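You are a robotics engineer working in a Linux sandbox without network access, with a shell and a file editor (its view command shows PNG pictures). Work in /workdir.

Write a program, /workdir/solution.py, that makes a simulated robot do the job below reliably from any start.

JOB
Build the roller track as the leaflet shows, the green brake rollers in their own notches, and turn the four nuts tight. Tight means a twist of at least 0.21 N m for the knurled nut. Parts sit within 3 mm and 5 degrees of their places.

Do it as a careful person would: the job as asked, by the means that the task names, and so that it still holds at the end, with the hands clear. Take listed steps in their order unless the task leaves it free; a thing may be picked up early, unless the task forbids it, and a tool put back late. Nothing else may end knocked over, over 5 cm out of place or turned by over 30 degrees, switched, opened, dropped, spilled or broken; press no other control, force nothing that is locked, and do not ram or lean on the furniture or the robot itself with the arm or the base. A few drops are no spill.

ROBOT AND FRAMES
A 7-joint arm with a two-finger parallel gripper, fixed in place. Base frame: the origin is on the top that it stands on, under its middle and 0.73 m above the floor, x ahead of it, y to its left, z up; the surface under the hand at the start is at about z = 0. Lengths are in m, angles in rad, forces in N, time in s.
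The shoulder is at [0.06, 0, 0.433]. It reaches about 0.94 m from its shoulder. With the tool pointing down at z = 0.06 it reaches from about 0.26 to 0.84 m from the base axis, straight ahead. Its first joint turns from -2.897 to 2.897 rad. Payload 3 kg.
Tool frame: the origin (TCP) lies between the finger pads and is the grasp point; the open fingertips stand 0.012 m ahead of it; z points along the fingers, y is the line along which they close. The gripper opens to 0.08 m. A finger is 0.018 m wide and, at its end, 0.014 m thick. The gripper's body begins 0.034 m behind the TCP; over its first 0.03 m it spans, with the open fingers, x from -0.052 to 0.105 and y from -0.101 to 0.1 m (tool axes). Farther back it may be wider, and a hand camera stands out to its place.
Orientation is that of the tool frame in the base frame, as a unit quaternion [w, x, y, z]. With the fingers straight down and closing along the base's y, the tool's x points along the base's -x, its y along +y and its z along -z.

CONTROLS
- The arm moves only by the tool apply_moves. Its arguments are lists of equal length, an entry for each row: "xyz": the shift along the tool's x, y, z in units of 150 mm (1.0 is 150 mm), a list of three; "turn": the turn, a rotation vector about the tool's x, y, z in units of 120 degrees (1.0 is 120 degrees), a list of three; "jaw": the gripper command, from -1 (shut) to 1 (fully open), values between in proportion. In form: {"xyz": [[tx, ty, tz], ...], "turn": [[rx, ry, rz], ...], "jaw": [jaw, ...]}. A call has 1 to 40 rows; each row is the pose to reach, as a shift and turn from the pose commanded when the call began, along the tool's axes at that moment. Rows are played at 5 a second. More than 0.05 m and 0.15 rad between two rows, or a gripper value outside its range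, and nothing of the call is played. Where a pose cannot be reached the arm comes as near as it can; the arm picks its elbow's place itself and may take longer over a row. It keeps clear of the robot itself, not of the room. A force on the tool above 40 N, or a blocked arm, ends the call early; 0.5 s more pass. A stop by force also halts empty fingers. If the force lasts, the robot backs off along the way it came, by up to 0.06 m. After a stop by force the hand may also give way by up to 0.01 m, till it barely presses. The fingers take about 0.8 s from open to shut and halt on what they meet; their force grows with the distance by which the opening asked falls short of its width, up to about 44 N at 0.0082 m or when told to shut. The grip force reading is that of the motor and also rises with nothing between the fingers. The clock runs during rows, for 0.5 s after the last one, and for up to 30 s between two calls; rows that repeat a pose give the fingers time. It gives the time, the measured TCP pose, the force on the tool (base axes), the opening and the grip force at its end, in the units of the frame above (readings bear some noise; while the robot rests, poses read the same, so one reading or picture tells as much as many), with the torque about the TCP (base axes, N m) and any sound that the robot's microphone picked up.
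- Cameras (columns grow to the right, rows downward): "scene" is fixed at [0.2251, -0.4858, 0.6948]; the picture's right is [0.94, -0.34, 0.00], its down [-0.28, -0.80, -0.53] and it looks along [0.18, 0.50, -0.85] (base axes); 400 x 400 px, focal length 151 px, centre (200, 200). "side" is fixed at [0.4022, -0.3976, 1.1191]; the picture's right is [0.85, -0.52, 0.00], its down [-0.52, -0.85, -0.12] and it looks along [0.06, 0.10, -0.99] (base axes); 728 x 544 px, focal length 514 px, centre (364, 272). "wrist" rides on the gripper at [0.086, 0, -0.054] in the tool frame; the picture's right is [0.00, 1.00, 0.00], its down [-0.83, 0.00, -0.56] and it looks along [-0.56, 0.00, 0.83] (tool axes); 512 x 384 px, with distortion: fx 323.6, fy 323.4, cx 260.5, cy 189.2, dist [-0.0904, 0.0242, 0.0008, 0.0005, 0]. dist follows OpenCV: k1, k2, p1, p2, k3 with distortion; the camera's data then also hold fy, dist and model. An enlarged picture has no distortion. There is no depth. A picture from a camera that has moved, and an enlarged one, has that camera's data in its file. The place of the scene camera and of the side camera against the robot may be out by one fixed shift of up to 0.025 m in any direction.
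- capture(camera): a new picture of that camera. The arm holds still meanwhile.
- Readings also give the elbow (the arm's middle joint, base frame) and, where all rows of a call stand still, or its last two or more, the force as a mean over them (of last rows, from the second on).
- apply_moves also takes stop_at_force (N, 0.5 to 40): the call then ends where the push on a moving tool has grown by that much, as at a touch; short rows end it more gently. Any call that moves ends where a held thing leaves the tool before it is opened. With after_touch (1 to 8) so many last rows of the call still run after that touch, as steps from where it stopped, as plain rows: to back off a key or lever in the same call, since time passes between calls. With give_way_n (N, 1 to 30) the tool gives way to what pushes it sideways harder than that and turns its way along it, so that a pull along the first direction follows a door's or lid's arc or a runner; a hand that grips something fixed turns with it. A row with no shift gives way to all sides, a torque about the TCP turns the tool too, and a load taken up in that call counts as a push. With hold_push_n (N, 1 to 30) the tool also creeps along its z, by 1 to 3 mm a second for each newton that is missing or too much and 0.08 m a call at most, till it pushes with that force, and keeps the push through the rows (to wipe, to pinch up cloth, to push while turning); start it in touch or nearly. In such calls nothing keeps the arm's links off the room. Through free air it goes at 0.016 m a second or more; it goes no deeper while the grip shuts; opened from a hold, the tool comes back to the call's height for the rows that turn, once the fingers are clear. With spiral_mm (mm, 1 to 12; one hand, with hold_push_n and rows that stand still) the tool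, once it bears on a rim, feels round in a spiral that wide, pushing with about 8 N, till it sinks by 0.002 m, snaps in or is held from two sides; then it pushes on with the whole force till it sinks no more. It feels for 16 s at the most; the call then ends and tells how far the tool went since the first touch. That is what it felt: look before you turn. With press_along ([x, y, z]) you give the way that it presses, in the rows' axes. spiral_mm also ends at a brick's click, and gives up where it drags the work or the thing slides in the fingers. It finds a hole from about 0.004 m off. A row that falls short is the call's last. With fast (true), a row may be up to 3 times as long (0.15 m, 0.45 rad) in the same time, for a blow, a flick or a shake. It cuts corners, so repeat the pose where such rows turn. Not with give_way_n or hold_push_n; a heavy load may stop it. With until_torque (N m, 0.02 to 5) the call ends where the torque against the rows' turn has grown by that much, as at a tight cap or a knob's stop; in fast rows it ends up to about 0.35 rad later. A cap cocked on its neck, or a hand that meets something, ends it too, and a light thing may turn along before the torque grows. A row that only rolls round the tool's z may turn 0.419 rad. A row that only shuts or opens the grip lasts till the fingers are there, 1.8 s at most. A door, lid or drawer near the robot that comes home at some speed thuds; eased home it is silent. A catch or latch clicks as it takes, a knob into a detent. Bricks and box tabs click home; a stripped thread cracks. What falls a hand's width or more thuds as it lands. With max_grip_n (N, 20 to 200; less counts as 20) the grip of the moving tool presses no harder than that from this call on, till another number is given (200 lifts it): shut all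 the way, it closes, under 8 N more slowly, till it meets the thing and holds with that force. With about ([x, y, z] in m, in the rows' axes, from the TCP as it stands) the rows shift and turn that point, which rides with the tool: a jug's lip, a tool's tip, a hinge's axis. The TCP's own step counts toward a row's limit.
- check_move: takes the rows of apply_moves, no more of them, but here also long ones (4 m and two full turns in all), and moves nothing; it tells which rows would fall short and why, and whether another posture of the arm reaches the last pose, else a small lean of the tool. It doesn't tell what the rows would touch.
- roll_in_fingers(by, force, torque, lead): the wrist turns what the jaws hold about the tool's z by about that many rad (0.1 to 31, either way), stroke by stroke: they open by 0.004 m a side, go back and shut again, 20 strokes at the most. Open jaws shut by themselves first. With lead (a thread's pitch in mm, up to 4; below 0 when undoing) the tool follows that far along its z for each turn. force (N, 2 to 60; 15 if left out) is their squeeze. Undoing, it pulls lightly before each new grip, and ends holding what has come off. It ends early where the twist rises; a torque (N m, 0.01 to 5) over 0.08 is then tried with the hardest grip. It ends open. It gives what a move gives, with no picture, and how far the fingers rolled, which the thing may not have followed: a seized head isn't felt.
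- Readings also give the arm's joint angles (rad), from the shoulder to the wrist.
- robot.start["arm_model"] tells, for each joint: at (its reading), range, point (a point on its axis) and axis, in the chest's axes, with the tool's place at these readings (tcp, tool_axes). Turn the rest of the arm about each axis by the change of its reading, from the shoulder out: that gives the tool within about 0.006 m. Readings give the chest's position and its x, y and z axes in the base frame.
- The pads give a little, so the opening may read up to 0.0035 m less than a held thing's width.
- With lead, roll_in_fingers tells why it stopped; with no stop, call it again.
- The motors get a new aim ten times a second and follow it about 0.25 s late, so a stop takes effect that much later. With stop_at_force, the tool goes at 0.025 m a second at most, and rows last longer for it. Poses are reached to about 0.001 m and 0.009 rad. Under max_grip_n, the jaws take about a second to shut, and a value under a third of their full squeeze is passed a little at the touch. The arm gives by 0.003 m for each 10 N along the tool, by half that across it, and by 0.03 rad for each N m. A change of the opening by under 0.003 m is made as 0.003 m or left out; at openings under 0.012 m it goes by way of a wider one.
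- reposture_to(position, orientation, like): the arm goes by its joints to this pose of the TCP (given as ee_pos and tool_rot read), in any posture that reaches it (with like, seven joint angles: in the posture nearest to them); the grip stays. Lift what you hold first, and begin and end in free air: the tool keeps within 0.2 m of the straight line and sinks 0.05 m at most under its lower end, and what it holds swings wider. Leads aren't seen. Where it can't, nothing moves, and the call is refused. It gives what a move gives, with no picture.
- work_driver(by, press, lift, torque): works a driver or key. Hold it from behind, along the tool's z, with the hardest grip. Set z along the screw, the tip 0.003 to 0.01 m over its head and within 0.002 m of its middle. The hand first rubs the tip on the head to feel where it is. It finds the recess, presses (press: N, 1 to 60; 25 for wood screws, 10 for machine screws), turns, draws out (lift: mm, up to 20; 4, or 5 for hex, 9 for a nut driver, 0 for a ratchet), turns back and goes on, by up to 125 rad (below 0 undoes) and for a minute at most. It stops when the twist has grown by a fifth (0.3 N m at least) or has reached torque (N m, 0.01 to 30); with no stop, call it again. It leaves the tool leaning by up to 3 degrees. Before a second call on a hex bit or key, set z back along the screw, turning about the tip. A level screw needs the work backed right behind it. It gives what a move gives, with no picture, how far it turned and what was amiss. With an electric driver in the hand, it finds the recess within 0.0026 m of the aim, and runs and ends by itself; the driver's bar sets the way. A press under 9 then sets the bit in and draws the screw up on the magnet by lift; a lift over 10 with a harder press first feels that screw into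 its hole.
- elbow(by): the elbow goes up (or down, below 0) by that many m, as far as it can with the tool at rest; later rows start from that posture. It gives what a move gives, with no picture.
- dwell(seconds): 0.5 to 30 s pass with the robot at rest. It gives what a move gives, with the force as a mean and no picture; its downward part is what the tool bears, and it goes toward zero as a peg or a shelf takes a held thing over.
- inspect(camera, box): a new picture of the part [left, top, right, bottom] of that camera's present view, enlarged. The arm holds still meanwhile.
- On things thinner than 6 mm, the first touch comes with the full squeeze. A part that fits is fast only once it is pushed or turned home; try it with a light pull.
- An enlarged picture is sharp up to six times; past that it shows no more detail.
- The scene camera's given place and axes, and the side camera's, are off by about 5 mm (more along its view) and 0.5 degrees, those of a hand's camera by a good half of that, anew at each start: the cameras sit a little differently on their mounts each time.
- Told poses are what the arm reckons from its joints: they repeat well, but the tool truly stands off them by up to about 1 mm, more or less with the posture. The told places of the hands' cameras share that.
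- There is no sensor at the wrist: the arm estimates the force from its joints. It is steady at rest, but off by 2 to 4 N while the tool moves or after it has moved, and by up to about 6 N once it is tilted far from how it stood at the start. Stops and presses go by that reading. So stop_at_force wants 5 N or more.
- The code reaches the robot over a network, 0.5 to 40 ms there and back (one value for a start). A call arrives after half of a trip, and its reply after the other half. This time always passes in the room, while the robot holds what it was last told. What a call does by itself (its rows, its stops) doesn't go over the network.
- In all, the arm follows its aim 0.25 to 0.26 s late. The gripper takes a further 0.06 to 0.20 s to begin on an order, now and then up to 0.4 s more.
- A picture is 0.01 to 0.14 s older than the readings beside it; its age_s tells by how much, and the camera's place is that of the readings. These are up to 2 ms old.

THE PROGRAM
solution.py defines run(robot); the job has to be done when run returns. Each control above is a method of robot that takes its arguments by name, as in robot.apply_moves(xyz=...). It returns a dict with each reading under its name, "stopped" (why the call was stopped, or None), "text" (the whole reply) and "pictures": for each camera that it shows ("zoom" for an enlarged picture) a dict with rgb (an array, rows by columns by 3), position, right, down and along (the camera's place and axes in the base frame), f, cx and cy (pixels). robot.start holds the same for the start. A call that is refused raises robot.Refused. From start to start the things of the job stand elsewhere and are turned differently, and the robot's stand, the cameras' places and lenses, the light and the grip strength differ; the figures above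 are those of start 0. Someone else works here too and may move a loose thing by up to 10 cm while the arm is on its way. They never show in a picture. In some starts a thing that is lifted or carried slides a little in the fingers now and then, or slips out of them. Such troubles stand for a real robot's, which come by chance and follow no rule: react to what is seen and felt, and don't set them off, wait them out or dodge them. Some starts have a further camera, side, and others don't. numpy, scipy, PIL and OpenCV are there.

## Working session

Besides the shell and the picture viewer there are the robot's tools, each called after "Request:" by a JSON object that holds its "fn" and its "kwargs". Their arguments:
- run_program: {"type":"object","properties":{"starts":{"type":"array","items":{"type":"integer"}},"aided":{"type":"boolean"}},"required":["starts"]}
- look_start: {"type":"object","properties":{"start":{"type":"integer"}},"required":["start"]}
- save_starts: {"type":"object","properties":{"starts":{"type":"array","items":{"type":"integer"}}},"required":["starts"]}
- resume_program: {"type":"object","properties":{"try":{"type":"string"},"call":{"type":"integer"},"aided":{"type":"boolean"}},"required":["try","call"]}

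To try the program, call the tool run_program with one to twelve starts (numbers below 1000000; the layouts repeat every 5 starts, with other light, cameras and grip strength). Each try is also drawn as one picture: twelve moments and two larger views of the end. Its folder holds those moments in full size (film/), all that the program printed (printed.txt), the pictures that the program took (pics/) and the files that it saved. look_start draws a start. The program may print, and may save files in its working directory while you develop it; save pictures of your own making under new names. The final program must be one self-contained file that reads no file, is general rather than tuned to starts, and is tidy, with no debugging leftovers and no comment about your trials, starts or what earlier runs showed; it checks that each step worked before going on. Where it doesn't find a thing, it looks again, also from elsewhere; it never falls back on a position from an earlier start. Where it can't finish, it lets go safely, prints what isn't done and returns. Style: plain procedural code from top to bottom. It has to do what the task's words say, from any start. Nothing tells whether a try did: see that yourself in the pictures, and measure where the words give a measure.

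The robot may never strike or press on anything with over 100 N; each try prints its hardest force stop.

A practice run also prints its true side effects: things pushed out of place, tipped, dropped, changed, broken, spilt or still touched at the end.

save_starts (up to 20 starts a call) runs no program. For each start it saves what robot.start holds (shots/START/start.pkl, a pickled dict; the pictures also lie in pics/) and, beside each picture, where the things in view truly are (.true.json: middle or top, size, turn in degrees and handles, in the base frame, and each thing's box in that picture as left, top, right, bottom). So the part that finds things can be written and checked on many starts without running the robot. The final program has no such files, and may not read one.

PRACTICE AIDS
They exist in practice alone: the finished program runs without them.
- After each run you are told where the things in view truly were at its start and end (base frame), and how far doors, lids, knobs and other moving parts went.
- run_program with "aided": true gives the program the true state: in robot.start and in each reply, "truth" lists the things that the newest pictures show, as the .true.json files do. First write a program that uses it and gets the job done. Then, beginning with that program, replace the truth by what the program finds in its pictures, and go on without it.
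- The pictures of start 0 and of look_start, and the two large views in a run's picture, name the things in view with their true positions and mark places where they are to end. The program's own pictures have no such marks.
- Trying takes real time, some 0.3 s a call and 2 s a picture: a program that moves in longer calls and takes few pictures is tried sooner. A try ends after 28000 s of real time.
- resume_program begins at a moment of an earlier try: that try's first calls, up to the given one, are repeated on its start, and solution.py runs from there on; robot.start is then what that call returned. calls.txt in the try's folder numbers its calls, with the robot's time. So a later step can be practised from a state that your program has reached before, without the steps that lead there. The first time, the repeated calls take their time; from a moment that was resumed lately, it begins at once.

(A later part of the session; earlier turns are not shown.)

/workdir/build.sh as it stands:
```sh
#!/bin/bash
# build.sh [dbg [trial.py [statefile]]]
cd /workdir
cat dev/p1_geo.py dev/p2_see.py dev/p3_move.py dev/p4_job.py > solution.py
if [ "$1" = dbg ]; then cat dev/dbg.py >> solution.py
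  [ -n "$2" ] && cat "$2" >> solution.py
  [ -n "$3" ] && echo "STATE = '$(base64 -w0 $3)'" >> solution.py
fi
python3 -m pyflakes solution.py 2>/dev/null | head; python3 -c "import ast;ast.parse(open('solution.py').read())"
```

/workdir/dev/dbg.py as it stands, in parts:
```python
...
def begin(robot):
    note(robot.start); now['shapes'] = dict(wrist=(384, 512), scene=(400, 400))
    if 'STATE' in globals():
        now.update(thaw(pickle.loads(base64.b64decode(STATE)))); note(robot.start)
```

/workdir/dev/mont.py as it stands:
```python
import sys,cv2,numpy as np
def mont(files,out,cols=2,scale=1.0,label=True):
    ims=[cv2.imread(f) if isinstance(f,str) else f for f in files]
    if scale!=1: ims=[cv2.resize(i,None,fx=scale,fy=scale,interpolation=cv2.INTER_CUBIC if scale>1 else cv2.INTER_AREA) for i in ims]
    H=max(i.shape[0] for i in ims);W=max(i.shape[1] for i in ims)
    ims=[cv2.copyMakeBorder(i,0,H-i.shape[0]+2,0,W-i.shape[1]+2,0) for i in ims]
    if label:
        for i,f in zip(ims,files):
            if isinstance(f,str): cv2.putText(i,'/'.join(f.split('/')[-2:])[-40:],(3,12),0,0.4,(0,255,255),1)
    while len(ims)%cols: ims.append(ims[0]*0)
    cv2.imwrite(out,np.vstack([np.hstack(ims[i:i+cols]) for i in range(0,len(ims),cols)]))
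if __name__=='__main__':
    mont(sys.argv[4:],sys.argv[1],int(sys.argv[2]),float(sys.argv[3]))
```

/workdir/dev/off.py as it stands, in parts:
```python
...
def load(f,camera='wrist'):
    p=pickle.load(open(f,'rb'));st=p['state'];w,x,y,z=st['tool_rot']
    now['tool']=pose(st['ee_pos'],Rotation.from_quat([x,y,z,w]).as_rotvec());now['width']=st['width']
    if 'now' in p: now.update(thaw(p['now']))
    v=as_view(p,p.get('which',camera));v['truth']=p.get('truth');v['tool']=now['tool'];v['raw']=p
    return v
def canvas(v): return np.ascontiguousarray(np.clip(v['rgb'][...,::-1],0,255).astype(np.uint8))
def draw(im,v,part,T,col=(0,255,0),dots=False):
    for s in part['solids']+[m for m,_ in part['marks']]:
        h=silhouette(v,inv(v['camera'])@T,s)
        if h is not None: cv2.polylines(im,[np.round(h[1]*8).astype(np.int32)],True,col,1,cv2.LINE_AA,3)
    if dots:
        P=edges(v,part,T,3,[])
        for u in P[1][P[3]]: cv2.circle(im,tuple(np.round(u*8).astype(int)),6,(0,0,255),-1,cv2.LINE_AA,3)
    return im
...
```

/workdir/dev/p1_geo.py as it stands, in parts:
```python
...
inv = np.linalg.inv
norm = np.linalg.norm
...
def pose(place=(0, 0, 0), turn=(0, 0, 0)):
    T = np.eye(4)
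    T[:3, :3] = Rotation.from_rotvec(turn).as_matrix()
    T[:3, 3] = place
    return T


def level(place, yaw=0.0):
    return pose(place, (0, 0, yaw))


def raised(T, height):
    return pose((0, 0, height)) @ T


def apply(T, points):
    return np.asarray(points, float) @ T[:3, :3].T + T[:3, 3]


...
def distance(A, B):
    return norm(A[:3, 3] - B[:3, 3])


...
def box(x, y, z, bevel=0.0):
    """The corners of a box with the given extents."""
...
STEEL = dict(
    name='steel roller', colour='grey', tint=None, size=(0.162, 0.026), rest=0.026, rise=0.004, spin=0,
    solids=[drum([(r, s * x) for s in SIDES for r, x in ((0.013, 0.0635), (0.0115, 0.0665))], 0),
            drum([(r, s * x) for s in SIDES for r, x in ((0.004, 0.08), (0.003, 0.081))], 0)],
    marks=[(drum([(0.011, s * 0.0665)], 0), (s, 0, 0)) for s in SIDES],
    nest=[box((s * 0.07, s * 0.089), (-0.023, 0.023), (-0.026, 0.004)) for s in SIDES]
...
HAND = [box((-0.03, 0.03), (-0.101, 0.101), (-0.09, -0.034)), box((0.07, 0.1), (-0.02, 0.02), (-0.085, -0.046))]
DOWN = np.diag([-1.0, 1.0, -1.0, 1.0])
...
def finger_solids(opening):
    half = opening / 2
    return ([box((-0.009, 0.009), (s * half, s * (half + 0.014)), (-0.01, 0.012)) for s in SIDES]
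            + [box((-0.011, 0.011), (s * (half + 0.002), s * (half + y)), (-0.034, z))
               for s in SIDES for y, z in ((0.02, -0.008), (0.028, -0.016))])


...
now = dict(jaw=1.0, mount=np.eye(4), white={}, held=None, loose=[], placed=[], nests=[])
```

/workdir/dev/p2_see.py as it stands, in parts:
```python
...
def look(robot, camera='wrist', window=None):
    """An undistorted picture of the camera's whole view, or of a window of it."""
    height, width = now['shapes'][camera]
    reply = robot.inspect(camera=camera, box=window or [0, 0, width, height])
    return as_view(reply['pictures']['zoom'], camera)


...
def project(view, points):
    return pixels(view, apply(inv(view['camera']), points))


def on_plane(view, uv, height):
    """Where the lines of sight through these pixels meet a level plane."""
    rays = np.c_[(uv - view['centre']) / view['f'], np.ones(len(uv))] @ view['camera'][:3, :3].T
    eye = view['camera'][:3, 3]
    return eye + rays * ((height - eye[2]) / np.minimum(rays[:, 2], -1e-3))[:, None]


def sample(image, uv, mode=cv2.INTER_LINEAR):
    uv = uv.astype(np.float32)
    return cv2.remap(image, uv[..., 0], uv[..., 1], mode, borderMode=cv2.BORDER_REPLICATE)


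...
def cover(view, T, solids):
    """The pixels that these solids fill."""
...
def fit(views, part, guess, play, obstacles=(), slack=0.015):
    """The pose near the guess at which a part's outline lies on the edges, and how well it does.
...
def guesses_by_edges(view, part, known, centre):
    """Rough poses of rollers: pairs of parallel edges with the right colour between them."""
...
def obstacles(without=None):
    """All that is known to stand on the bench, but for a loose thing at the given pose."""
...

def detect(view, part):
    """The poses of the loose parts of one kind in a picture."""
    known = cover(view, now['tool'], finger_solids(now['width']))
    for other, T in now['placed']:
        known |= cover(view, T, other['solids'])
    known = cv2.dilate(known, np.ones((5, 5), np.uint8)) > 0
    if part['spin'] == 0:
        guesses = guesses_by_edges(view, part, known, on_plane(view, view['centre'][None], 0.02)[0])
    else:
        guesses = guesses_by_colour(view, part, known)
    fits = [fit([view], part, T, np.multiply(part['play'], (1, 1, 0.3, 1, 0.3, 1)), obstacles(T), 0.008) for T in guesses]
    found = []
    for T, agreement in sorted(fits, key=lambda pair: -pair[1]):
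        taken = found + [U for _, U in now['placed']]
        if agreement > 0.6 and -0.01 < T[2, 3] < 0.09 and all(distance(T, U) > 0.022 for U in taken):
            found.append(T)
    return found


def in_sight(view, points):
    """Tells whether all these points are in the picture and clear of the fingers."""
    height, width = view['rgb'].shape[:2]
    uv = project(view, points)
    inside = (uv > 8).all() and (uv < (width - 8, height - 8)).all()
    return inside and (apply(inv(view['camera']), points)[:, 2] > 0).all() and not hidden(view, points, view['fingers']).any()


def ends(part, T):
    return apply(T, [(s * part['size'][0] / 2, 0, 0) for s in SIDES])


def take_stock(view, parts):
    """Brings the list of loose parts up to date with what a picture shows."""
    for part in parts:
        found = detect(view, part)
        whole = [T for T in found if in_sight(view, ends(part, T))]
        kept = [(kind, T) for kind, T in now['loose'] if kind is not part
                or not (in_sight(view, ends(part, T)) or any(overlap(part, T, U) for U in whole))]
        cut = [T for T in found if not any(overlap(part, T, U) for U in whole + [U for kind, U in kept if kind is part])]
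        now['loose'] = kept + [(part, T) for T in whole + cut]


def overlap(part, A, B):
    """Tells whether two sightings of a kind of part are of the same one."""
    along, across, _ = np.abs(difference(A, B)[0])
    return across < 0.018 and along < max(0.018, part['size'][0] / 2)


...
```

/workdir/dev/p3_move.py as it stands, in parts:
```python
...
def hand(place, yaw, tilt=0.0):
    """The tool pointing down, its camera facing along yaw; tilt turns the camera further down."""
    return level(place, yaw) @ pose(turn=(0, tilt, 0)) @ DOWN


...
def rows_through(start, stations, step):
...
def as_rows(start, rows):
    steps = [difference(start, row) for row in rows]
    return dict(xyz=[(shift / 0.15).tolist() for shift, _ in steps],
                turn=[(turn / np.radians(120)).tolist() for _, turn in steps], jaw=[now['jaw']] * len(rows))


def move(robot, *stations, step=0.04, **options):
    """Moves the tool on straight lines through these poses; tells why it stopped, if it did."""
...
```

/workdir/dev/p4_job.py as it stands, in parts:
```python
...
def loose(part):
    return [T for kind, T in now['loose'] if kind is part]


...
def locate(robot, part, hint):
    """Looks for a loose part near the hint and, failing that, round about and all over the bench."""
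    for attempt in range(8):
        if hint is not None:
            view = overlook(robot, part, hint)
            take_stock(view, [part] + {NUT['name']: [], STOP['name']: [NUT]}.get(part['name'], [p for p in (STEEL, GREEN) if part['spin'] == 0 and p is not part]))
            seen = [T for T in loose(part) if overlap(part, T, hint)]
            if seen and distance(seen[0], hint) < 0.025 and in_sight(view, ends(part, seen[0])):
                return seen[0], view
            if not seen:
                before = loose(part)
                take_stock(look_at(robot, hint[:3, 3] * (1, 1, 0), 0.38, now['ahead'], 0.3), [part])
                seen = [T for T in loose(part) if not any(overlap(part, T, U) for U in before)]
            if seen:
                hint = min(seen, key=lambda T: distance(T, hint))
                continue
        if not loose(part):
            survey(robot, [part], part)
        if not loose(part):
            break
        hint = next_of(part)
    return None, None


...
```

View /workdir/v/a.png

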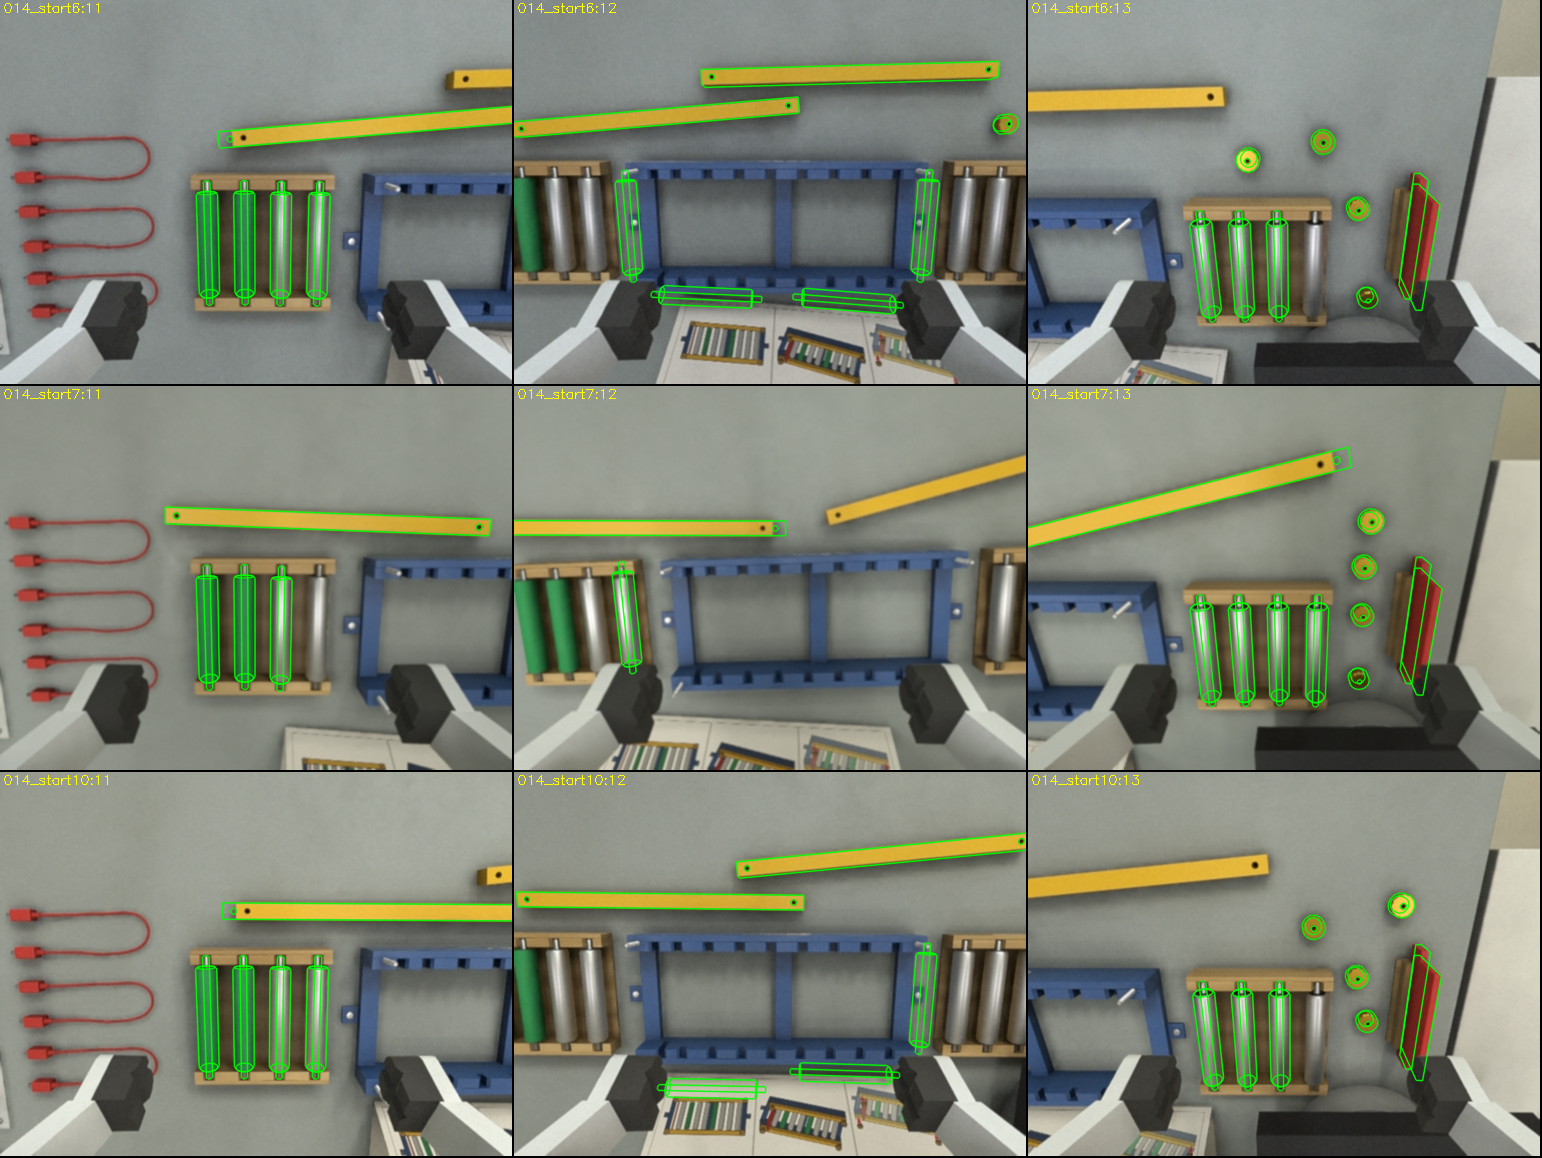

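```bash
cd /workdir/dev; cat > o8.py <<'EOF'
from off import *
def profile(view,T):
    eye=apply(inv(T),view['camera'][:3,3]);s=np.array([0,-eye[2],eye[1]]);s/=norm(s)
    P=np.linspace(-.055,.055,23)[:,None,None]*[1,0,0]+np.linspace(-.0115,.0115,13)[None,:,None]*s
    uv=project(view,apply(T,P));return sample(view['tone'],uv).mean(2)
cal=pickle.load(open('cal.pkl','rb'))
files=[f'/workdir/runs/014_start{s}/v{n:03d}.pkl' for s in range(6,11) for n in (2,4,5,11,12,13)]
rows=[]
for f in files:
    v=load(f)
    if 'frame' not in now or f[-7:-4]<'007':
        p=pickle.load(open(f[:-7]+'011.pkl','rb'));now.update({k:p['now'][k] for k in('frame','mount')});v['camera']=v['told']@now['mount']
    now['loose']=[]
    tr=[np.array(x['centre']) for x in pickle.load(open(f[:-7]+'013.pkl','rb'))['truth'] if x['name']=='steel roller']
    tr=[np.array([x,-.208,.026]) for x in (.075,.121,.167,.213,.737,.783)]
    known=cv2.dilate(cover(v,now['tool'],finger_solids(now['width'])),np.ones((5,5),np.uint8))>0
    for G in guesses_by_edges(v,STEEL,known,on_plane(v,v['centre'][None],0.02)[0]):
        T,ag=fit([v],STEEL,G,np.multiply(STEEL['play'],(1,1,.3,1,.3,1)),obstacles(G),.008)
        e=min((T[:3,3]-c for c in tr),key=norm);pr=np.median(profile(v,T),0)
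        ridge=pr.max()-max(pr[:pr.argmax()+1].min(),pr[pr.argmax():].min())
        rows.append((norm(e)<.02,ag,ridge,np.ptp(pr),norm(e),f[-18:]))
for ok in (True,False):
    r=np.array([x[1:5] for x in rows if x[0]==ok]);print(ok,len(r));print(np.percentile(r,[0,5,25,50,75,95,100],axis=0).round(3))
for x in rows:
    if (not x[0] and x[2]>.12) or (x[0] and (x[2]<.2 or x[1]<.5)): print(x[0],np.round(x[1:5],3),x[5])
EOF
python3 o8.py
```

```text
True 41
[[0.491 0.021 0.256 0.001]
 [0.564 0.113 0.508 0.001]
 [0.669 0.441 0.741 0.001]
 [0.75  0.533 0.79  0.002]
 [0.81  0.636 0.885 0.003]
 [0.908 0.735 1.073 0.015]
 [0.95  0.867 1.525 0.017]]
False 199
[[0.    0.    0.015 0.022]
 [0.    0.    0.075 0.052]
 [0.188 0.    0.151 0.109]
 [0.294 0.029 0.273 0.196]
 [0.43  0.104 0.515 0.256]
 [0.772 0.288 0.929 0.318]
 [0.959 0.504 1.132 0.354]]
False [0.326 0.126 0.938 0.166] 14_start6/v002.pkl
False [0.837 0.236 0.625 0.088] 14_start6/v004.pkl
False [0.541 0.123 0.416 0.191] 14_start6/v004.pkl
False [0.257 0.203 0.374 0.302] 14_start6/v004.pkl
False [0.455 0.504 1.082 0.3  ] 14_start6/v005.pkl
False [0.395 0.455 1.081 0.286] 14_start6/v005.pkl
False [0.565 0.135 0.193 0.058] 14_start6/v005.pkl
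False [0.406 0.281 0.446 0.232] 14_start6/v012.pkl
False [0.306 0.131 0.151 0.317] 14_start6/v012.pkl
False [0.129 0.423 0.518 0.181] 14_start6/v012.pkl
False [0.345 0.125 0.261 0.273] 14_start7/v002.pkl
False [0.404 0.179 0.192 0.307] 14_start7/v002.pkl
False [0.574 0.316 0.81  0.086] 14_start7/v004.pkl
False [0.857 0.384 0.399 0.255] 14_start7/v005.pkl
False [0.867 0.419 0.639 0.166] 14_start7/v005.pkl
True [0.806 0.021 1.525 0.015] 14_start7/v012.pkl
False [0.318 0.122 0.158 0.088] 14_start7/v012.pkl
False [0.239 0.126 0.135 0.079] 14_start7/v012.pkl
False [0.149 0.15  0.678 0.169] 14_start7/v013.pkl
True [0.59  0.167 1.073 0.011] 14_start7/v013.pkl
True [0.547 0.087 0.256 0.015] 14_start7/v013.pkl
False [0.447 0.288 0.559 0.082] 14_start8/v004.pkl
False [0.458 0.145 0.153 0.058] 14_start8/v005.pkl
True [0.491 0.187 1.325 0.017] 14_start8/v005.pkl
False [0.474 0.126 0.139 0.053] 14_start8/v012.pkl
False [0.285 0.128 0.621 0.105] 14_start8/v013.pkl
False [0.575 0.144 0.45  0.241] 14_start9/v002.pkl
False [0.38  0.169 0.284 0.223] 14_start9/v002.pkl
False [0.738 0.128 0.234 0.055] 14_start9/v002.pkl
False [0.959 0.238 0.617 0.089] 14_start9/v004.pkl
False [0.415 0.155 0.156 0.059] 14_start9/v005.pkl
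False [0.412 0.137 0.633 0.254] 14_start9/v005.pkl
False [0.271 0.129 0.323 0.134] 14_start9/v011.pkl
False [0.312 0.157 0.412 0.245] 14_start9/v012.pkl
True [0.564 0.113 0.49  0.008] 14_start9/v013.pkl
False [0.172 0.124 0.27  0.09 ] 14_start9/v013.pkl
False [0.302 0.292 0.339 0.236] 4_start10/v002.pkl
False [0.771 0.248 0.627 0.09 ] 4_start10/v004.pkl
False [0.395 0.418 0.503 0.293] 4_start10/v005.pkl
False [0.421 0.503 0.513 0.319] 4_start10/v005.pkl
False [0.395 0.491 1.105 0.278] 4_start10/v005.pkl
False [0.404 0.14  0.186 0.057] 4_start10/v005.pkl
False [0.271 0.228 0.237 0.106] 4_start10/v013.pkl
```

```bash
cd /workdir; python3 - <<'EOF'
s=open('dev/p2_see.py').read()
s=s.replace('''def detect(view, part):''','''def gleam(view, T):
    """How much brighter than both of its flanks the brightest line along a roller is."""
    eye = apply(inv(T), view['camera'][:3, 3])
    across = np.array([0, -eye[2], eye[1]]) / norm(eye[1:])
    points = np.linspace(-0.055, 0.055, 23)[:, None, None] * (1, 0, 0) + np.linspace(-0.0115, 0.0115, 13)[:, None] * across
    profile = np.median(sample(view['tone'], project(view, apply(T, points))).mean(2), 0)
    peak = profile.argmax()
    return profile[peak] - max(profile[:peak + 1].min(), profile[peak:].min())


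def detect(view, part):''')
s=s.replace('''        if agreement > 0.6 and -0.01 < T[2, 3] < 0.09 and all(distance(T, U) > 0.022 for U in taken):
''','''        like = agreement > 0.5 and (part is not STEEL or gleam(view, T) > 0.28)
        if like and -0.01 < T[2, 3] < 0.09 and all(distance(T, U) > 0.022 for U in taken):
''')
s=s.replace('''        kept = [(kind, T) for kind, T in now['loose'] if kind is not part
                or not (in_sight(view, ends(part, T)) or any(overlap(part, T, U) for U in whole))]
''','''        kept = [(kind, T) for kind, T in now['loose'] if kind is not part or not any(overlap(part, T, U) for U in whole)]
''')
open('dev/p2_see.py','w').write(s)
s=open('dev/p4_job.py').read()
old=s[s.index("            take_stock(view, [part] + {"):s.index("            if seen and distance(seen[0], hint)")]
s=s.replace(old,'''            now['loose'] = [(kind, T) for kind, T in now['loose'] if kind is not part or not overlap(part, T, hint)]
            take_stock(view, [part])
            seen = [T for T in loose(part) if overlap(part, T, hint)]
''')
open('dev/p4_job.py','w').write(s)
EOF
./build.sh dbg
```

```text
(no output)
```

Request:
{"fn": "run_program", "kwargs": {"starts": [10], "aided": true}}

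```text
start 10: the program ran to its end; ended at 283 s after 267 calls; force stops 0; side effects: none; picture: runs/015_start10/film.png
truly, at the start (base frame, m): steel roller middle [0.213, -0.208, 0.026], turned 0.0 degrees; steel roller middle [0.783, -0.208, 0.026], turned 0.0 degrees; steel roller middle [0.121, -0.208, 0.026], turned 0.0 degrees; green brake roller middle [0.829, -0.208, 0.026], turned 0.0 degrees; steel roller middle [0.737, -0.208, 0.026], turned 0.0 degrees; steel roller middle [0.075, -0.208, 0.026], turned 0.0 degrees; green brake roller middle [0.875, -0.208, 0.026], turned 0.0 degrees; steel roller middle [0.167, -0.208, 0.026], turned 0.0 degrees; end stop middle [-0.045, -0.25, 0.038], turned 0.0 degrees; guide rail middle [0.331, -0.405, 0.009], turned 6.0 degrees; guide rail middle [0.638, -0.342, 0.009], turned -1.0 degrees; knurled nut middle [-0.02, -0.379, 0.009], turned -91.0 degrees; knurled nut middle [0.08, -0.353, 0.009], turned -57.0 degrees; knurled nut middle [0.024, -0.289, 0.009], turned -117.0 degrees; knurled nut middle [0.006, -0.226, 0.009], turned -89.0 degrees; track leaflet middle [0.439, 0.022, 0.133], turned -1.0 degrees
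truly, at the end (base frame, m): steel roller middle [0.399, -0.205, 0.036], turned 0.0 degrees; steel roller middle [0.315, -0.205, 0.036], turned 0.0 degrees; steel roller middle [0.525, -0.206, 0.036], turned 0.0 degrees; green brake roller middle [0.441, -0.204, 0.036], turned 0.0 degrees; steel roller middle [0.356, -0.205, 0.037], turned 0.0 degrees; steel roller middle [0.075, -0.208, 0.026], turned 0.0 degrees; green brake roller middle [0.876, -0.209, 0.026], turned 0.0 degrees; steel roller middle [0.482, -0.205, 0.037], turned 0.0 degrees; end stop middle [-0.045, -0.25, 0.038], turned 0.0 degrees; guide rail middle [0.331, -0.405, 0.009], turned 6.0 degrees; guide rail middle [0.638, -0.342, 0.009], turned -1.0 degrees; knurled nut middle [-0.02, -0.379, 0.009], turned -91.0 degrees; knurled nut middle [0.08, -0.353, 0.009], turned -57.0 degrees; knurled nut middle [0.024, -0.289, 0.009], turned -117.0 degrees; knurled nut middle [0.006, -0.226, 0.009], turned -89.0 degrees; track leaflet middle [0.439, 0.022, 0.133], turned -1.0 degrees
15 read_leaflet () -> (1, 4)
154 pick (, green roller, [876.0, -206.1, 25.7, 90.1, 0.1, 0.0], view -> False
172 pick (, green roller, [876.4, -206.3, 25.8, 90.1, 0.0, 0.0], view -> False
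190 pick (, green roller, [876.4, -206.7, 25.9, 90.1, 0.1, 0.0], view -> False
209 pick (, green roller, [876.7, -206.7, 26.0, 90.1, 0.1, 0.0], view -> False
228 pick (, green roller, [876.5, -207.1, 26.2, 90.1, 0.0, 0.0], view -> False
246 pick (, green roller, [876.4, -207.5, 26.3, 90.2, -0.0, -0.0], vi -> False
266 pick (, green roller, [876.5, -207.7, 26.5, 90.2, -0.1, -0.0], vi -> False
266 install (, green roller, [91.8, 0.0, 36.0, 90.0, 0.0, 0.0]) -> False
Not done: green roller, steel roller, end stop, rail, rail, nut, nut, nut, nut
clock 283.0 calls 267 views 50 real 373
```

```bash
cd /workdir/runs/015_start10; awk -F'[][]' '{split($2,a," "); if (a[1]>=22 && a[1]<=42) print}' log.txt | cut -c1-230; echo ...; awk -F'[][]' '{split($2,a," "); if (a[1]>=135 && a[1]<=172) print}' log.txt | cut -c1-230
```

```text
[  22   43.1]    . apply 23  [809.8, -242.8, 151.5, 89.9, 0.3, -0.2] w 0.0799 F [0.6, -1.4, -0.4]  
[  23   43.1]    view 13 wrist
[  23   43.1]     <- detect ([783.5, -208.2, 26.1, 90.2, -0.3, -0.0], [737.3, -207.6, 24.3, 90.1, -0.2, -0.0])
[  23   43.1]    stock (view13, (steel roller)) steel [167, -210, 27, 90]; steel [121, -209, 27, 90]; steel [73, -211, 29, 90]; steel [213, -209, 27, 90]; steel [784, -208, 26, 90]; steel [737, -208, 24, 90]
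[  23   43.1]   <- locate ([783.5, -208.2, 26.1, 90.2, -0.3, -0.0], view13)
[  23   43.1]   pick (, steel roller, [783.5, -208.2, 26.1, 90.2, -0.3, -0.0], view13)
[  23   43.1]    fit ((view13), steel roller, [783.5, -208.2, 26.1, 90.2, -0.3, -0.0]) -> ([783.0, -206.7, 23.6, 90.0, -1.4, 0.0], 0.7997)
[  24   43.1]    <- choose_grip ([0.0, 0.0, 4.0, 180.0, 0.0, 180.0], 0.03)
[  25   46.3]    . apply 5  [783.5, -206.8, 63.6, 90.0, -1.3, 0.2] w 0.0799 F [0.7, -1.7, 1.3]  
[  26   46.3]    view 14 wrist
[  26   46.3]    fit ((view13, view14), steel roller, [783.0, -206.7, 23.6, 90.0, -1.4, 0.0]) -> ([783.9, -208.0, 26.4, 90.2, -0.2, 0.0], 0.7521)
[  27   47.6]    . apply 1  [782.8, -206.6, 62.7, 90.0, -1.3, 0.3] w 0.0299 F [0.9, -1.0, 0.5]  
[  28   48.4]    . apply 1  [783.5, -207.5, 60.7, 90.0, -0.6, 0.0] w 0.0299 F [-0.4, -2.5, -1.3]  
[  29   49.1]    . apply 1  [784.3, -208.8, 60.4, 90.0, -0.1, -0.2] w 0.0299 F [-0.9, -2.3, -0.9]  
[  30   49.8]    . apply 1  [783.9, -208.0, 60.6, 90.0, -0.2, 0.1] w 0.0299 F [0.1, -1.8, -0.4]  
[  31   51.9]    . apply 8 {'stop_at_force': 9} [783.8, -208.0, 30.1, 90.0, -0.2, 0.2] w 0.0299 F [0.4, -0.3, 0.5]  
[  32   52.9]    . apply 1  [783.7, -208.1, 30.0, 90.0, -0.2, 0.2] w 0.0252 F [0.5, -0.2, 0.4]  
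[  32   52.9]   <- pick True
[  32   52.9]   insert (, [-159.4, 0.0, 36.0, 90.0, 0.0, 0.0])
[  33   57.0]    . apply 18  [315.9, -207.2, 111.2, 90.1, -0.1, -0.1] w 0.0252 F [0.0, -0.4, -0.6]  
[  34   57.0]    view 15 wrist
[  34   57.0]     fit ((view15), steel roller, [315.9, -207.2, 107.6, 90.1, -0.1, -0.1]) -> ([316.4, -207.3, 106.0, 90.1, 0.7, -0.1], 0.6692)
[  34   57.0]    <- see_held True
[  34   57.0]    fit ((view15), frame, [475.8, -205.1, 0.0, 0.1, 0.0, 0.0]) -> ([475.9, -204.9, 0.0, 0.1, 0.0, 0.0], 0.9167)
[  35   58.5]    . apply 3  [316.7, -205.3, 58.4, 90.2, -0.6, -0.2] w 0.0252 F [0.5, -1.2, -2.5]  
[  36   59.2]    . apply 1  [316.2, -205.1, 58.1, 90.2, -0.6, -0.1] w 0.0252 F [0.7, -1.5, -2.5]  
[  37   64.0]    . apply 21 {'stop_at_force': 9} [315.9, -205.3, 40.8, 90.2, -0.3, -0.2] w 0.0252 F [0.2, -1.3, 3.6] stopped in row 21: the force on the tool changed by as much as was asked; the commanded pose now lies on the row'
[  37   64.0]   <- insert True
[  38   64.9]   . apply 1  [315.8, -205.4, 40.8, 90.1, -0.3, -0.2] w 0.0303 F [0.6, -1.4, 0.2]  
[  39   65.8]   . apply 2  [315.8, -204.4, 70.8, 90.1, -0.2, -0.2] w 0.0303 F [-0.6, -0.4, -1.5]  
[  40   66.9]   . apply 1  [315.8, -204.7, 70.6, 90.1, -0.3, -0.2] w 0.0796 F [-0.2, -0.1, -1.5]  
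[  40   66.9]   sits_right (, steel roller, [-159.4, 0.0, 36.0, 90.0, 0.0, 0.0])
[  41   66.9]    view 16 wrist
[  41   66.9]    fit ((view16), steel roller, [316.4, -205.5, 36.0, 90.1, 0.0, 0.0]) -> ([316.0, -205.4, 36.9, 90.3, -0.3, -0.0], 0.9593)
[  41   66.9]   <- sits_right True
[  41   66.9]  <- install True
[  41   66.9]  install (, steel roller, [-117.5, 0.0, 36.0, 90.0, 0.0, 0.0])
[  41   66.9]   locate (, steel roller, [737.3, -207.6, 24.3, 90.1, -0.2, -0.0])
[  42   71.0]    . apply 17  [777.7, -246.0, 148.4, 90.5, -0.3, 0.3] w 0.0796 F [0.9, -2.1, -0.4]  
...
[ 135  198.6]   . apply 3  [524.4, -207.1, 68.6, 90.7, -2.3, -0.1] w 0.0299 F [0.2, -0.3, -1.7]  
[ 136  199.7]   . apply 1  [524.6, -207.1, 68.6, 90.7, -2.3, -0.1] w 0.0799 F [0.0, -0.2, -1.0]  
[ 136  199.7]   sits_right (, steel roller, [50.0, 0.0, 36.0, 90.0, 0.0, 0.0])
[ 137  199.7]    view 36 wrist
[ 137  199.7]    fit ((view36), steel roller, [525.8, -205.0, 36.0, 90.1, 0.0, 0.0]) -> ([525.9, -206.0, 36.7, 90.2, -0.3, -0.0], 0.9515)
[ 137  199.7]   <- sits_right True
[ 137  199.7]  <- install True
[ 137  199.7]  install (, green roller, [91.8, 0.0, 36.0, 90.0, 0.0, 0.0])
[ 137  199.7]   locate (, green roller, [875.7, -208.0, 26.8, 90.1, -0.1, -0.0])
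[ 138  202.8]    . apply 12  [817.3, -220.4, 153.7, 89.7, 0.0, 0.0] w 0.0799 F [0.0, -1.0, -0.7]  
[ 139  202.8]    view 37 wrist
[ 139  202.8]     <- detect ([876.0, -206.1, 25.7, 90.1, 0.1, 0.0])
[ 139  202.8]    stock (view37, (green roller)) green [876, -206, 26, 90]
[ 139  202.8]   <- locate ([876.0, -206.1, 25.7, 90.1, 0.1, 0.0], view37)
[ 139  202.8]   pick (, green roller, [876.0, -206.1, 25.7, 90.1, 0.1, 0.0], view37)
[ 139  202.8]    fit ((view37), green roller, [876.0, -206.1, 25.7, 90.1, 0.1, 0.0]) -> ([876.2, -205.9, 24.9, 90.3, -0.4, -0.0], 0.8882)
[ 148  202.8]    <- choose_grip ([0.0, 1.8, 3.6, -180.0, 0.0, -153.6], 0.033)
[ 149  206.2]    . apply 7  [874.7, -206.6, 63.8, 90.5, -0.3, -26.4] w 0.0799 F [-0.3, -1.5, 0.4]  
[ 150  206.2]    view 38 wrist
[ 150  206.2]    fit ((view37, view38), green roller, [876.2, -205.9, 24.9, 90.3, -0.4, -0.0]) -> ([875.7, -208.0, 26.1, 90.3, -0.5, -0.0], 0.7125)
[ 151  207.6]    . apply 1  [874.8, -206.4, 63.8, 90.6, -0.3, -26.4] w 0.0333 F [0.1, -0.9, 0.5]  
[ 152  208.3]    . apply 1  [873.7, -207.9, 59.1, 90.0, -0.3, -26.4] w 0.0333 F [-0.3, -0.5, 0.8]  
[ 153  209.7]    . apply 8 {'stop_at_force': 9} [873.6, -207.6, 49.8, 90.1, -0.2, -26.4] w 0.0333 F [-0.3, 0.6, 0.5] stopped in row 5: the force on the tool changed by as much as was asked; the commanded pose now lies on the row's
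[ 154  210.6]    . apply 1  [874.4, -207.8, 85.2, 90.1, -0.5, -26.7] w 0.0333 F [0.5, -0.5, -0.2]  
[ 154  210.6]   <- pick False
[ 155  211.9]   . apply 1  [874.3, -207.9, 85.1, 90.1, -0.5, -26.5] w 0.0799 F [0.4, -0.5, -0.4]  
[ 155  211.9]   locate (, green roller, [876.0, -206.1, 25.7, 90.1, 0.1, 0.0])
[ 156  213.7]    . apply 6  [818.3, -217.7, 152.0, 90.0, -0.2, 0.0] w 0.0799 F [0.2, -0.7, -0.5]  
[ 157  213.7]    view 39 wrist
[ 157  213.7]     <- detect ([876.4, -206.3, 25.8, 90.1, 0.0, 0.0])
[ 157  213.7]    stock (view39, (green roller)) green [876, -206, 26, 90]
[ 157  213.7]   <- locate ([876.4, -206.3, 25.8, 90.1, 0.0, 0.0], view39)
[ 157  213.7]   pick (, green roller, [876.4, -206.3, 25.8, 90.1, 0.0, 0.0], view39)
[ 157  213.7]    fit ((view39), green roller, [876.4, -206.3, 25.8, 90.1, 0.0, 0.0]) -> ([876.8, -206.1, 24.6, 90.3, -0.4, -0.0], 0.8748)
[ 166  213.7]    <- choose_grip ([0.0, 1.8, 3.6, -180.0, 0.0, -153.6], 0.033)
[ 167  217.1]    . apply 7  [873.9, -206.4, 63.2, 90.3, -0.5, -26.2] w 0.0799 F [-0.9, 0.0, 1.6]  
[ 168  217.1]    view 40 wrist
[ 168  217.1]    fit ((view39, view40), green roller, [876.8, -206.1, 24.6, 90.3, -0.4, -0.0]) -> ([876.1, -208.0, 26.2, 90.2, -0.4, -0.0], 0.7643)
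[ 169  218.4]    . apply 1  [874.1, -206.5, 63.1, 90.4, -0.5, -26.2] w 0.0333 F [-1.0, -0.1, 1.7]  
[ 170  219.2]    . apply 1  [874.9, -208.5, 59.4, 90.4, -0.5, -26.2] w 0.0333 F [-0.9, -1.0, -0.4]  
[ 171  220.7]    . apply 8 {'stop_at_force': 9} [873.2, -208.8, 46.6, 90.3, -0.6, -26.0] w 0.034 F [-6.0, -0.3, 1.0] stopped in row 5: the force on the tool changed by as much as was asked; the commanded pose now lies on the row's
[ 172  221.6]    . apply 1  [874.6, -207.5, 82.5, 90.4, -0.5, -26.2] w 0.0333 F [-0.9, 0.0, 1.1]  
[ 172  221.6]   <- pick False
```

```bash
cd /workdir; cat > dev/t_b.py <<'EOF'
def trial(robot):
    begin(robot)
    move(robot, hand((.3,-.3,.3),0), hand((.03,-.33,.15),0))
    out=open('scan.txt','w')
    for yaw in np.radians([-120,-90,-60,-30,0,30,60,90,120]):
        line=''
        for lean in (-.4,-.2,0,.2,.4):
            for tilt in (-.5,-.3,0,.3,.5,.7,.9,1.1):
                G=level((.009,-.142,.013),yaw)@pose(turn=(lean,tilt,0))@DOWN
                rows=rows_through(now['tool'],[raised(pose((0,-.12,0))@G,.08),G@pose((0,0,-.04)),G],.1)
                t=robot.check_move(**as_rows(now['tool'],rows))['text']
                line+='o' if 'short' not in t else '.'
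                print(round(np.degrees(yaw)),lean,tilt,len(rows),t.replace('\n',' '),file=out)
            line+=' '
        print(f'{np.degrees(yaw):5.0f}',line)
EOF
./build.sh dbg dev/t_b.py
```

```text
(no output)
```

Request:
{"fn": "run_program", "kwargs": {"starts": [8]}}

```text
start 8: the program ran to its end; ended at 10 s after 361 calls; force stops 0; side effects: none; picture: runs/016_start8/film.png
truly, at the start (base frame, m): steel roller middle [0.213, -0.208, 0.026], turned 0.0 degrees; steel roller middle [0.783, -0.208, 0.026], turned 0.0 degrees; steel roller middle [0.121, -0.208, 0.026], turned 0.0 degrees; green brake roller middle [0.829, -0.208, 0.026], turned 0.0 degrees; steel roller middle [0.737, -0.208, 0.026], turned 0.0 degrees; steel roller middle [0.075, -0.208, 0.026], turned 0.0 degrees; green brake roller middle [0.875, -0.208, 0.026], turned 0.0 degrees; steel roller middle [0.167, -0.208, 0.026], turned 0.0 degrees; end stop middle [-0.045, -0.25, 0.038], turned 0.0 degrees; guide rail middle [0.254, -0.381, 0.009], turned 9.0 degrees; guide rail middle [0.689, -0.389, 0.009], turned 13.0 degrees; knurled nut middle [0.02, -0.406, 0.009], turned -85.0 degrees; knurled nut middle [-0.005, -0.29, 0.009], turned -92.0 degrees; knurled nut middle [0.023, -0.207, 0.009], turned -111.0 degrees; knurled nut middle [0.009, -0.142, 0.009], turned -52.0 degrees; track leaflet middle [0.399, 0.074, 0.133], turned 8.0 degrees
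truly, at the end (base frame, m): steel roller middle [0.213, -0.208, 0.026], turned 0.0 degrees; steel roller middle [0.783, -0.208, 0.026], turned 0.0 degrees; steel roller middle [0.121, -0.208, 0.026], turned 0.0 degrees; green brake roller middle [0.829, -0.208, 0.026], turned 0.0 degrees; steel roller middle [0.737, -0.208, 0.026], turned 0.0 degrees; steel roller middle [0.075, -0.208, 0.026], turned 0.0 degrees; green brake roller middle [0.875, -0.208, 0.026], turned 0.0 degrees; steel roller middle [0.167, -0.208, 0.026], turned 0.0 degrees; end stop middle [-0.045, -0.25, 0.038], turned 0.0 degrees; guide rail middle [0.254, -0.381, 0.009], turned 9.0 degrees; guide rail middle [0.689, -0.389, 0.009], turned 13.0 degrees; knurled nut middle [0.02, -0.406, 0.009], turned -85.0 degrees; knurled nut middle [-0.005, -0.29, 0.009], turned -92.0 degrees; knurled nut middle [0.023, -0.207, 0.009], turned -111.0 degrees; knurled nut middle [0.009, -0.142, 0.009], turned -52.0 degrees
 -120 ......oo .......o .......o .......o .......o 
  -90 ......oo .....ooo .....ooo .....ooo ......oo 
  -60 .......o ......oo .......o .......o ......oo 
  -30 ........ ........ ........ ........ ........ 
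    0 ........ ........ ........ ........ ........ 
   30 ........ ........ ........ ........ ........ 
   60 ........ ........ ........ ........ ........ 
   90 ........ ........ ........ ........ ........ 
  120 ........ ........ ........ ........ ........ 
clock 3.7 calls 361 views 0 real 198
```

```bash
cd /workdir/runs/016_start8; grep -E '^-90 0 (0.3|0.5|0.7|0.9) |^90 0 -0.5 |^90 0.2 -0.5|^60 0.2 -0.5|^0 -0.4 0 |^0 0.4 0 ' scan.txt | cut -c1-700; cat ../../dev/kin.py | head -50
```

```text
-90 0 0.3 16 would fall short: row 15, 16 (row 15: the arm would meet the robot's body; short by 0.024 m and 0.0 rad; no clear posture reaches the last pose from here; it does with the tool turned by [0.524, 0.0, 0.0] rad about the base axes)
-90 0 0.5 16 would fall short: row 16 (row 16: the arm would meet the robot's body; short by 0.03 m and 0.0 rad; no clear posture reaches the last pose from here; it does with the tool turned by [0.192, 0.157, 0.087] rad about the base axes)
-90 0 0.7 17 every row is in reach
-90 0 0.9 17 every row is in reach
0 -0.4 0 7 would fall short: row 5, 6, 7 (row 5: the arm would meet the robot's body; short by 0.055 m and 0.0 rad; no clear posture reaches the last pose from here)
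0 0.4 0 7 would fall short: row 6, 7 (row 6: the arm would meet the robot's body; short by 0.032 m and 0.0 rad; no clear posture reaches the last pose from here)
60 0.2 -0.5 12 would fall short: row 12 (row 12: the arm would meet the robot's body; short by 0.042 m and 0.0 rad; no clear posture reaches the last pose from here; it does with the tool turned by [0.262, 0.384, 0.244] rad about the base axes)
90 0 -0.5 16 would fall short: row 16 (row 16: the arm would meet the robot's body; short by 0.027 m and 0.0 rad; no clear posture reaches the last pose from here; it does with the tool turned by [0.262, 0.0, 0.0] rad about the base axes)
90 0.2 -0.5 16 would fall short: row 16 (row 16: the arm would meet the robot's body; short by 0.031 m and 0.0 rad; no clear posture reaches the last pose from here; it does with the tool turned by [0.262, 0.017, -0.052] rad about the base axes)
import numpy as np, pickle
from scipy.spatial.transform import Rotation as Rot
from scipy.optimize import least_squares
s=pickle.load(open('/workdir/shots/0/start.pkl','rb'))
M=s['arm_model']; CH=np.array(s['chest position'])
AT=np.array(M['at']);PT=np.array(M['point'])+CH;AX=np.array(M['axis']);AX/=np.linalg.norm(AX,axis=1)[:,None]
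RNG=np.array(M['range']);TCP=np.array(M['tcp'])+CH;TR=np.array(M['tool_axes']).T
def fk(q,all=False):
    R=np.eye(3);t=np.zeros(3);pts=[]
    Rs=Rot.from_rotvec(AX*(np.array(q)-AT)[:,None]).as_matrix()
    for i in range(7):
        pts.append(R@PT[i]+t)
        t=t+R@(PT[i]-Rs[i]@PT[i]);R=R@Rs[i]
    if all: return R@TCP+t,R@TR,np.array(pts)
    return R@TCP+t,R@TR
def ik(p,R,q0,w=1e-3):
    q0=np.clip(q0,RNG[:,0]+1e-3,RNG[:,1]-1e-3)
    def f(q):
        a,B=fk(q);return np.r_[a-p,0.3*Rot.from_matrix(R.T@B).as_rotvec(),w*(q-q0)]
    r=least_squares(f,q0,bounds=(RNG[:,0],RNG[:,1]))
    return r.x,np.linalg.norm(r.fun[:6])
```

```bash
cd /workdir; cat > dev/t_c.py <<'EOF'
def trial(robot):
    begin(robot)
    p = robot.start['pictures']['scene']; c = np.array(p['position'])
    print(c, p['along'])
    for k, (yaw, lean) in enumerate(((0, -1.0), (0, -0.5))):
        place = c + np.array(p['along']) * .33 + (0, 0, -.03)
        G = level(place, np.arctan2(p['right'][1], p['right'][0]) + yaw) @ pose(turn=(lean*0.55*(1 if k == 0 else -1), 0, 0)) @ DOWN
        move(robot, raised(now['tool'], .05), G)
        v = look(robot, 'scene')
        uv = project(v, apply(now['tool'], [(0.02, 0, -.05)]))[0]
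        look(robot, 'scene', [int(x) for x in (uv[0]-60, uv[1]-60, uv[0]+60, uv[1]+60)])
EOF
./build.sh dbg dev/t_c.py
```

```text
(no output)
```

Request:
{"fn": "run_program", "kwargs": {"starts": [0]}}

```text
start 0: the program ran to its end; ended at 6 s after 6 calls; force stops 0; side effects: none; picture: runs/017_start0/film.png
truly, at the start (base frame, m): steel roller middle [0.213, -0.208, 0.026], turned 0.0 degrees; steel roller middle [0.783, -0.208, 0.026], turned 0.0 degrees; steel roller middle [0.121, -0.208, 0.026], turned 0.0 degrees; green brake roller middle [0.829, -0.208, 0.026], turned 0.0 degrees; steel roller middle [0.737, -0.208, 0.026], turned 0.0 degrees; steel roller middle [0.075, -0.208, 0.026], turned 0.0 degrees; green brake roller middle [0.875, -0.208, 0.026], turned 0.0 degrees; steel roller middle [0.167, -0.208, 0.026], turned 0.0 degrees; end stop middle [-0.045, -0.25, 0.038], turned 0.0 degrees; guide rail middle [0.331, -0.405, 0.009], turned 6.0 degrees; guide rail middle [0.637, -0.343, 0.009], turned -1.0 degrees; knurled nut middle [-0.02, -0.379, 0.009], turned -91.0 degrees; knurled nut middle [0.08, -0.354, 0.009], turned -57.0 degrees; knurled nut middle [0.024, -0.289, 0.009], turned -117.0 degrees; knurled nut middle [0.006, -0.226, 0.009], turned -89.0 degrees; track leaflet middle [0.439, 0.022, 0.133], turned -1.0 degrees
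truly, at the end (base frame, m): steel roller middle [0.213, -0.208, 0.026], turned 0.0 degrees; steel roller middle [0.783, -0.208, 0.026], turned 0.0 degrees; steel roller middle [0.121, -0.208, 0.026], turned 0.0 degrees; green brake roller middle [0.829, -0.208, 0.026], turned 0.0 degrees; steel roller middle [0.737, -0.208, 0.026], turned 0.0 degrees; steel roller middle [0.075, -0.208, 0.026], turned 0.0 degrees; green brake roller middle [0.875, -0.208, 0.026], turned 0.0 degrees; steel roller middle [0.167, -0.208, 0.026], turned 0.0 degrees; end stop middle [-0.045, -0.25, 0.038], turned 0.0 degrees; guide rail middle [0.331, -0.405, 0.009], turned 6.0 degrees; guide rail middle [0.637, -0.343, 0.009], turned -1.0 degrees; knurled nut middle [-0.02, -0.379, 0.009], turned -91.0 degrees; knurled nut middle [0.08, -0.354, 0.009], turned -57.0 degrees; knurled nut middle [0.024, -0.289, 0.009], turned -117.0 degrees; knurled nut middle [0.006, -0.226, 0.009], turned -89.0 degrees
[ 0.2251 -0.4858  0.6948] [ 0.1779  0.5    -0.8476]
clock 5.4 calls 6 views 4 real 7
```

```bash
cd /workdir/dev; cat > t6.py <<'EOF'
from off import *
out=[]
for n in (2,4):
    v=load(f'/workdir/runs/017_start0/v{n:03d}.pkl');im=canvas(v);out.append(im.copy())
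    draw(im,v,dict(solids=HAND+finger_solids(.08),marks=[]),v['tool'])
    draw(im,v,dict(solids=[box((-.052,.105),(-.001,.001),(-.064,-.034))],marks=[]),v['tool'],(0,0,255))
    out.append(im);print(im.shape)
mont(out,'../v/a.png',2,1.5)
EOF
python3 t6.py
```

```text
(400, 400, 3)
(400, 400, 3)
```

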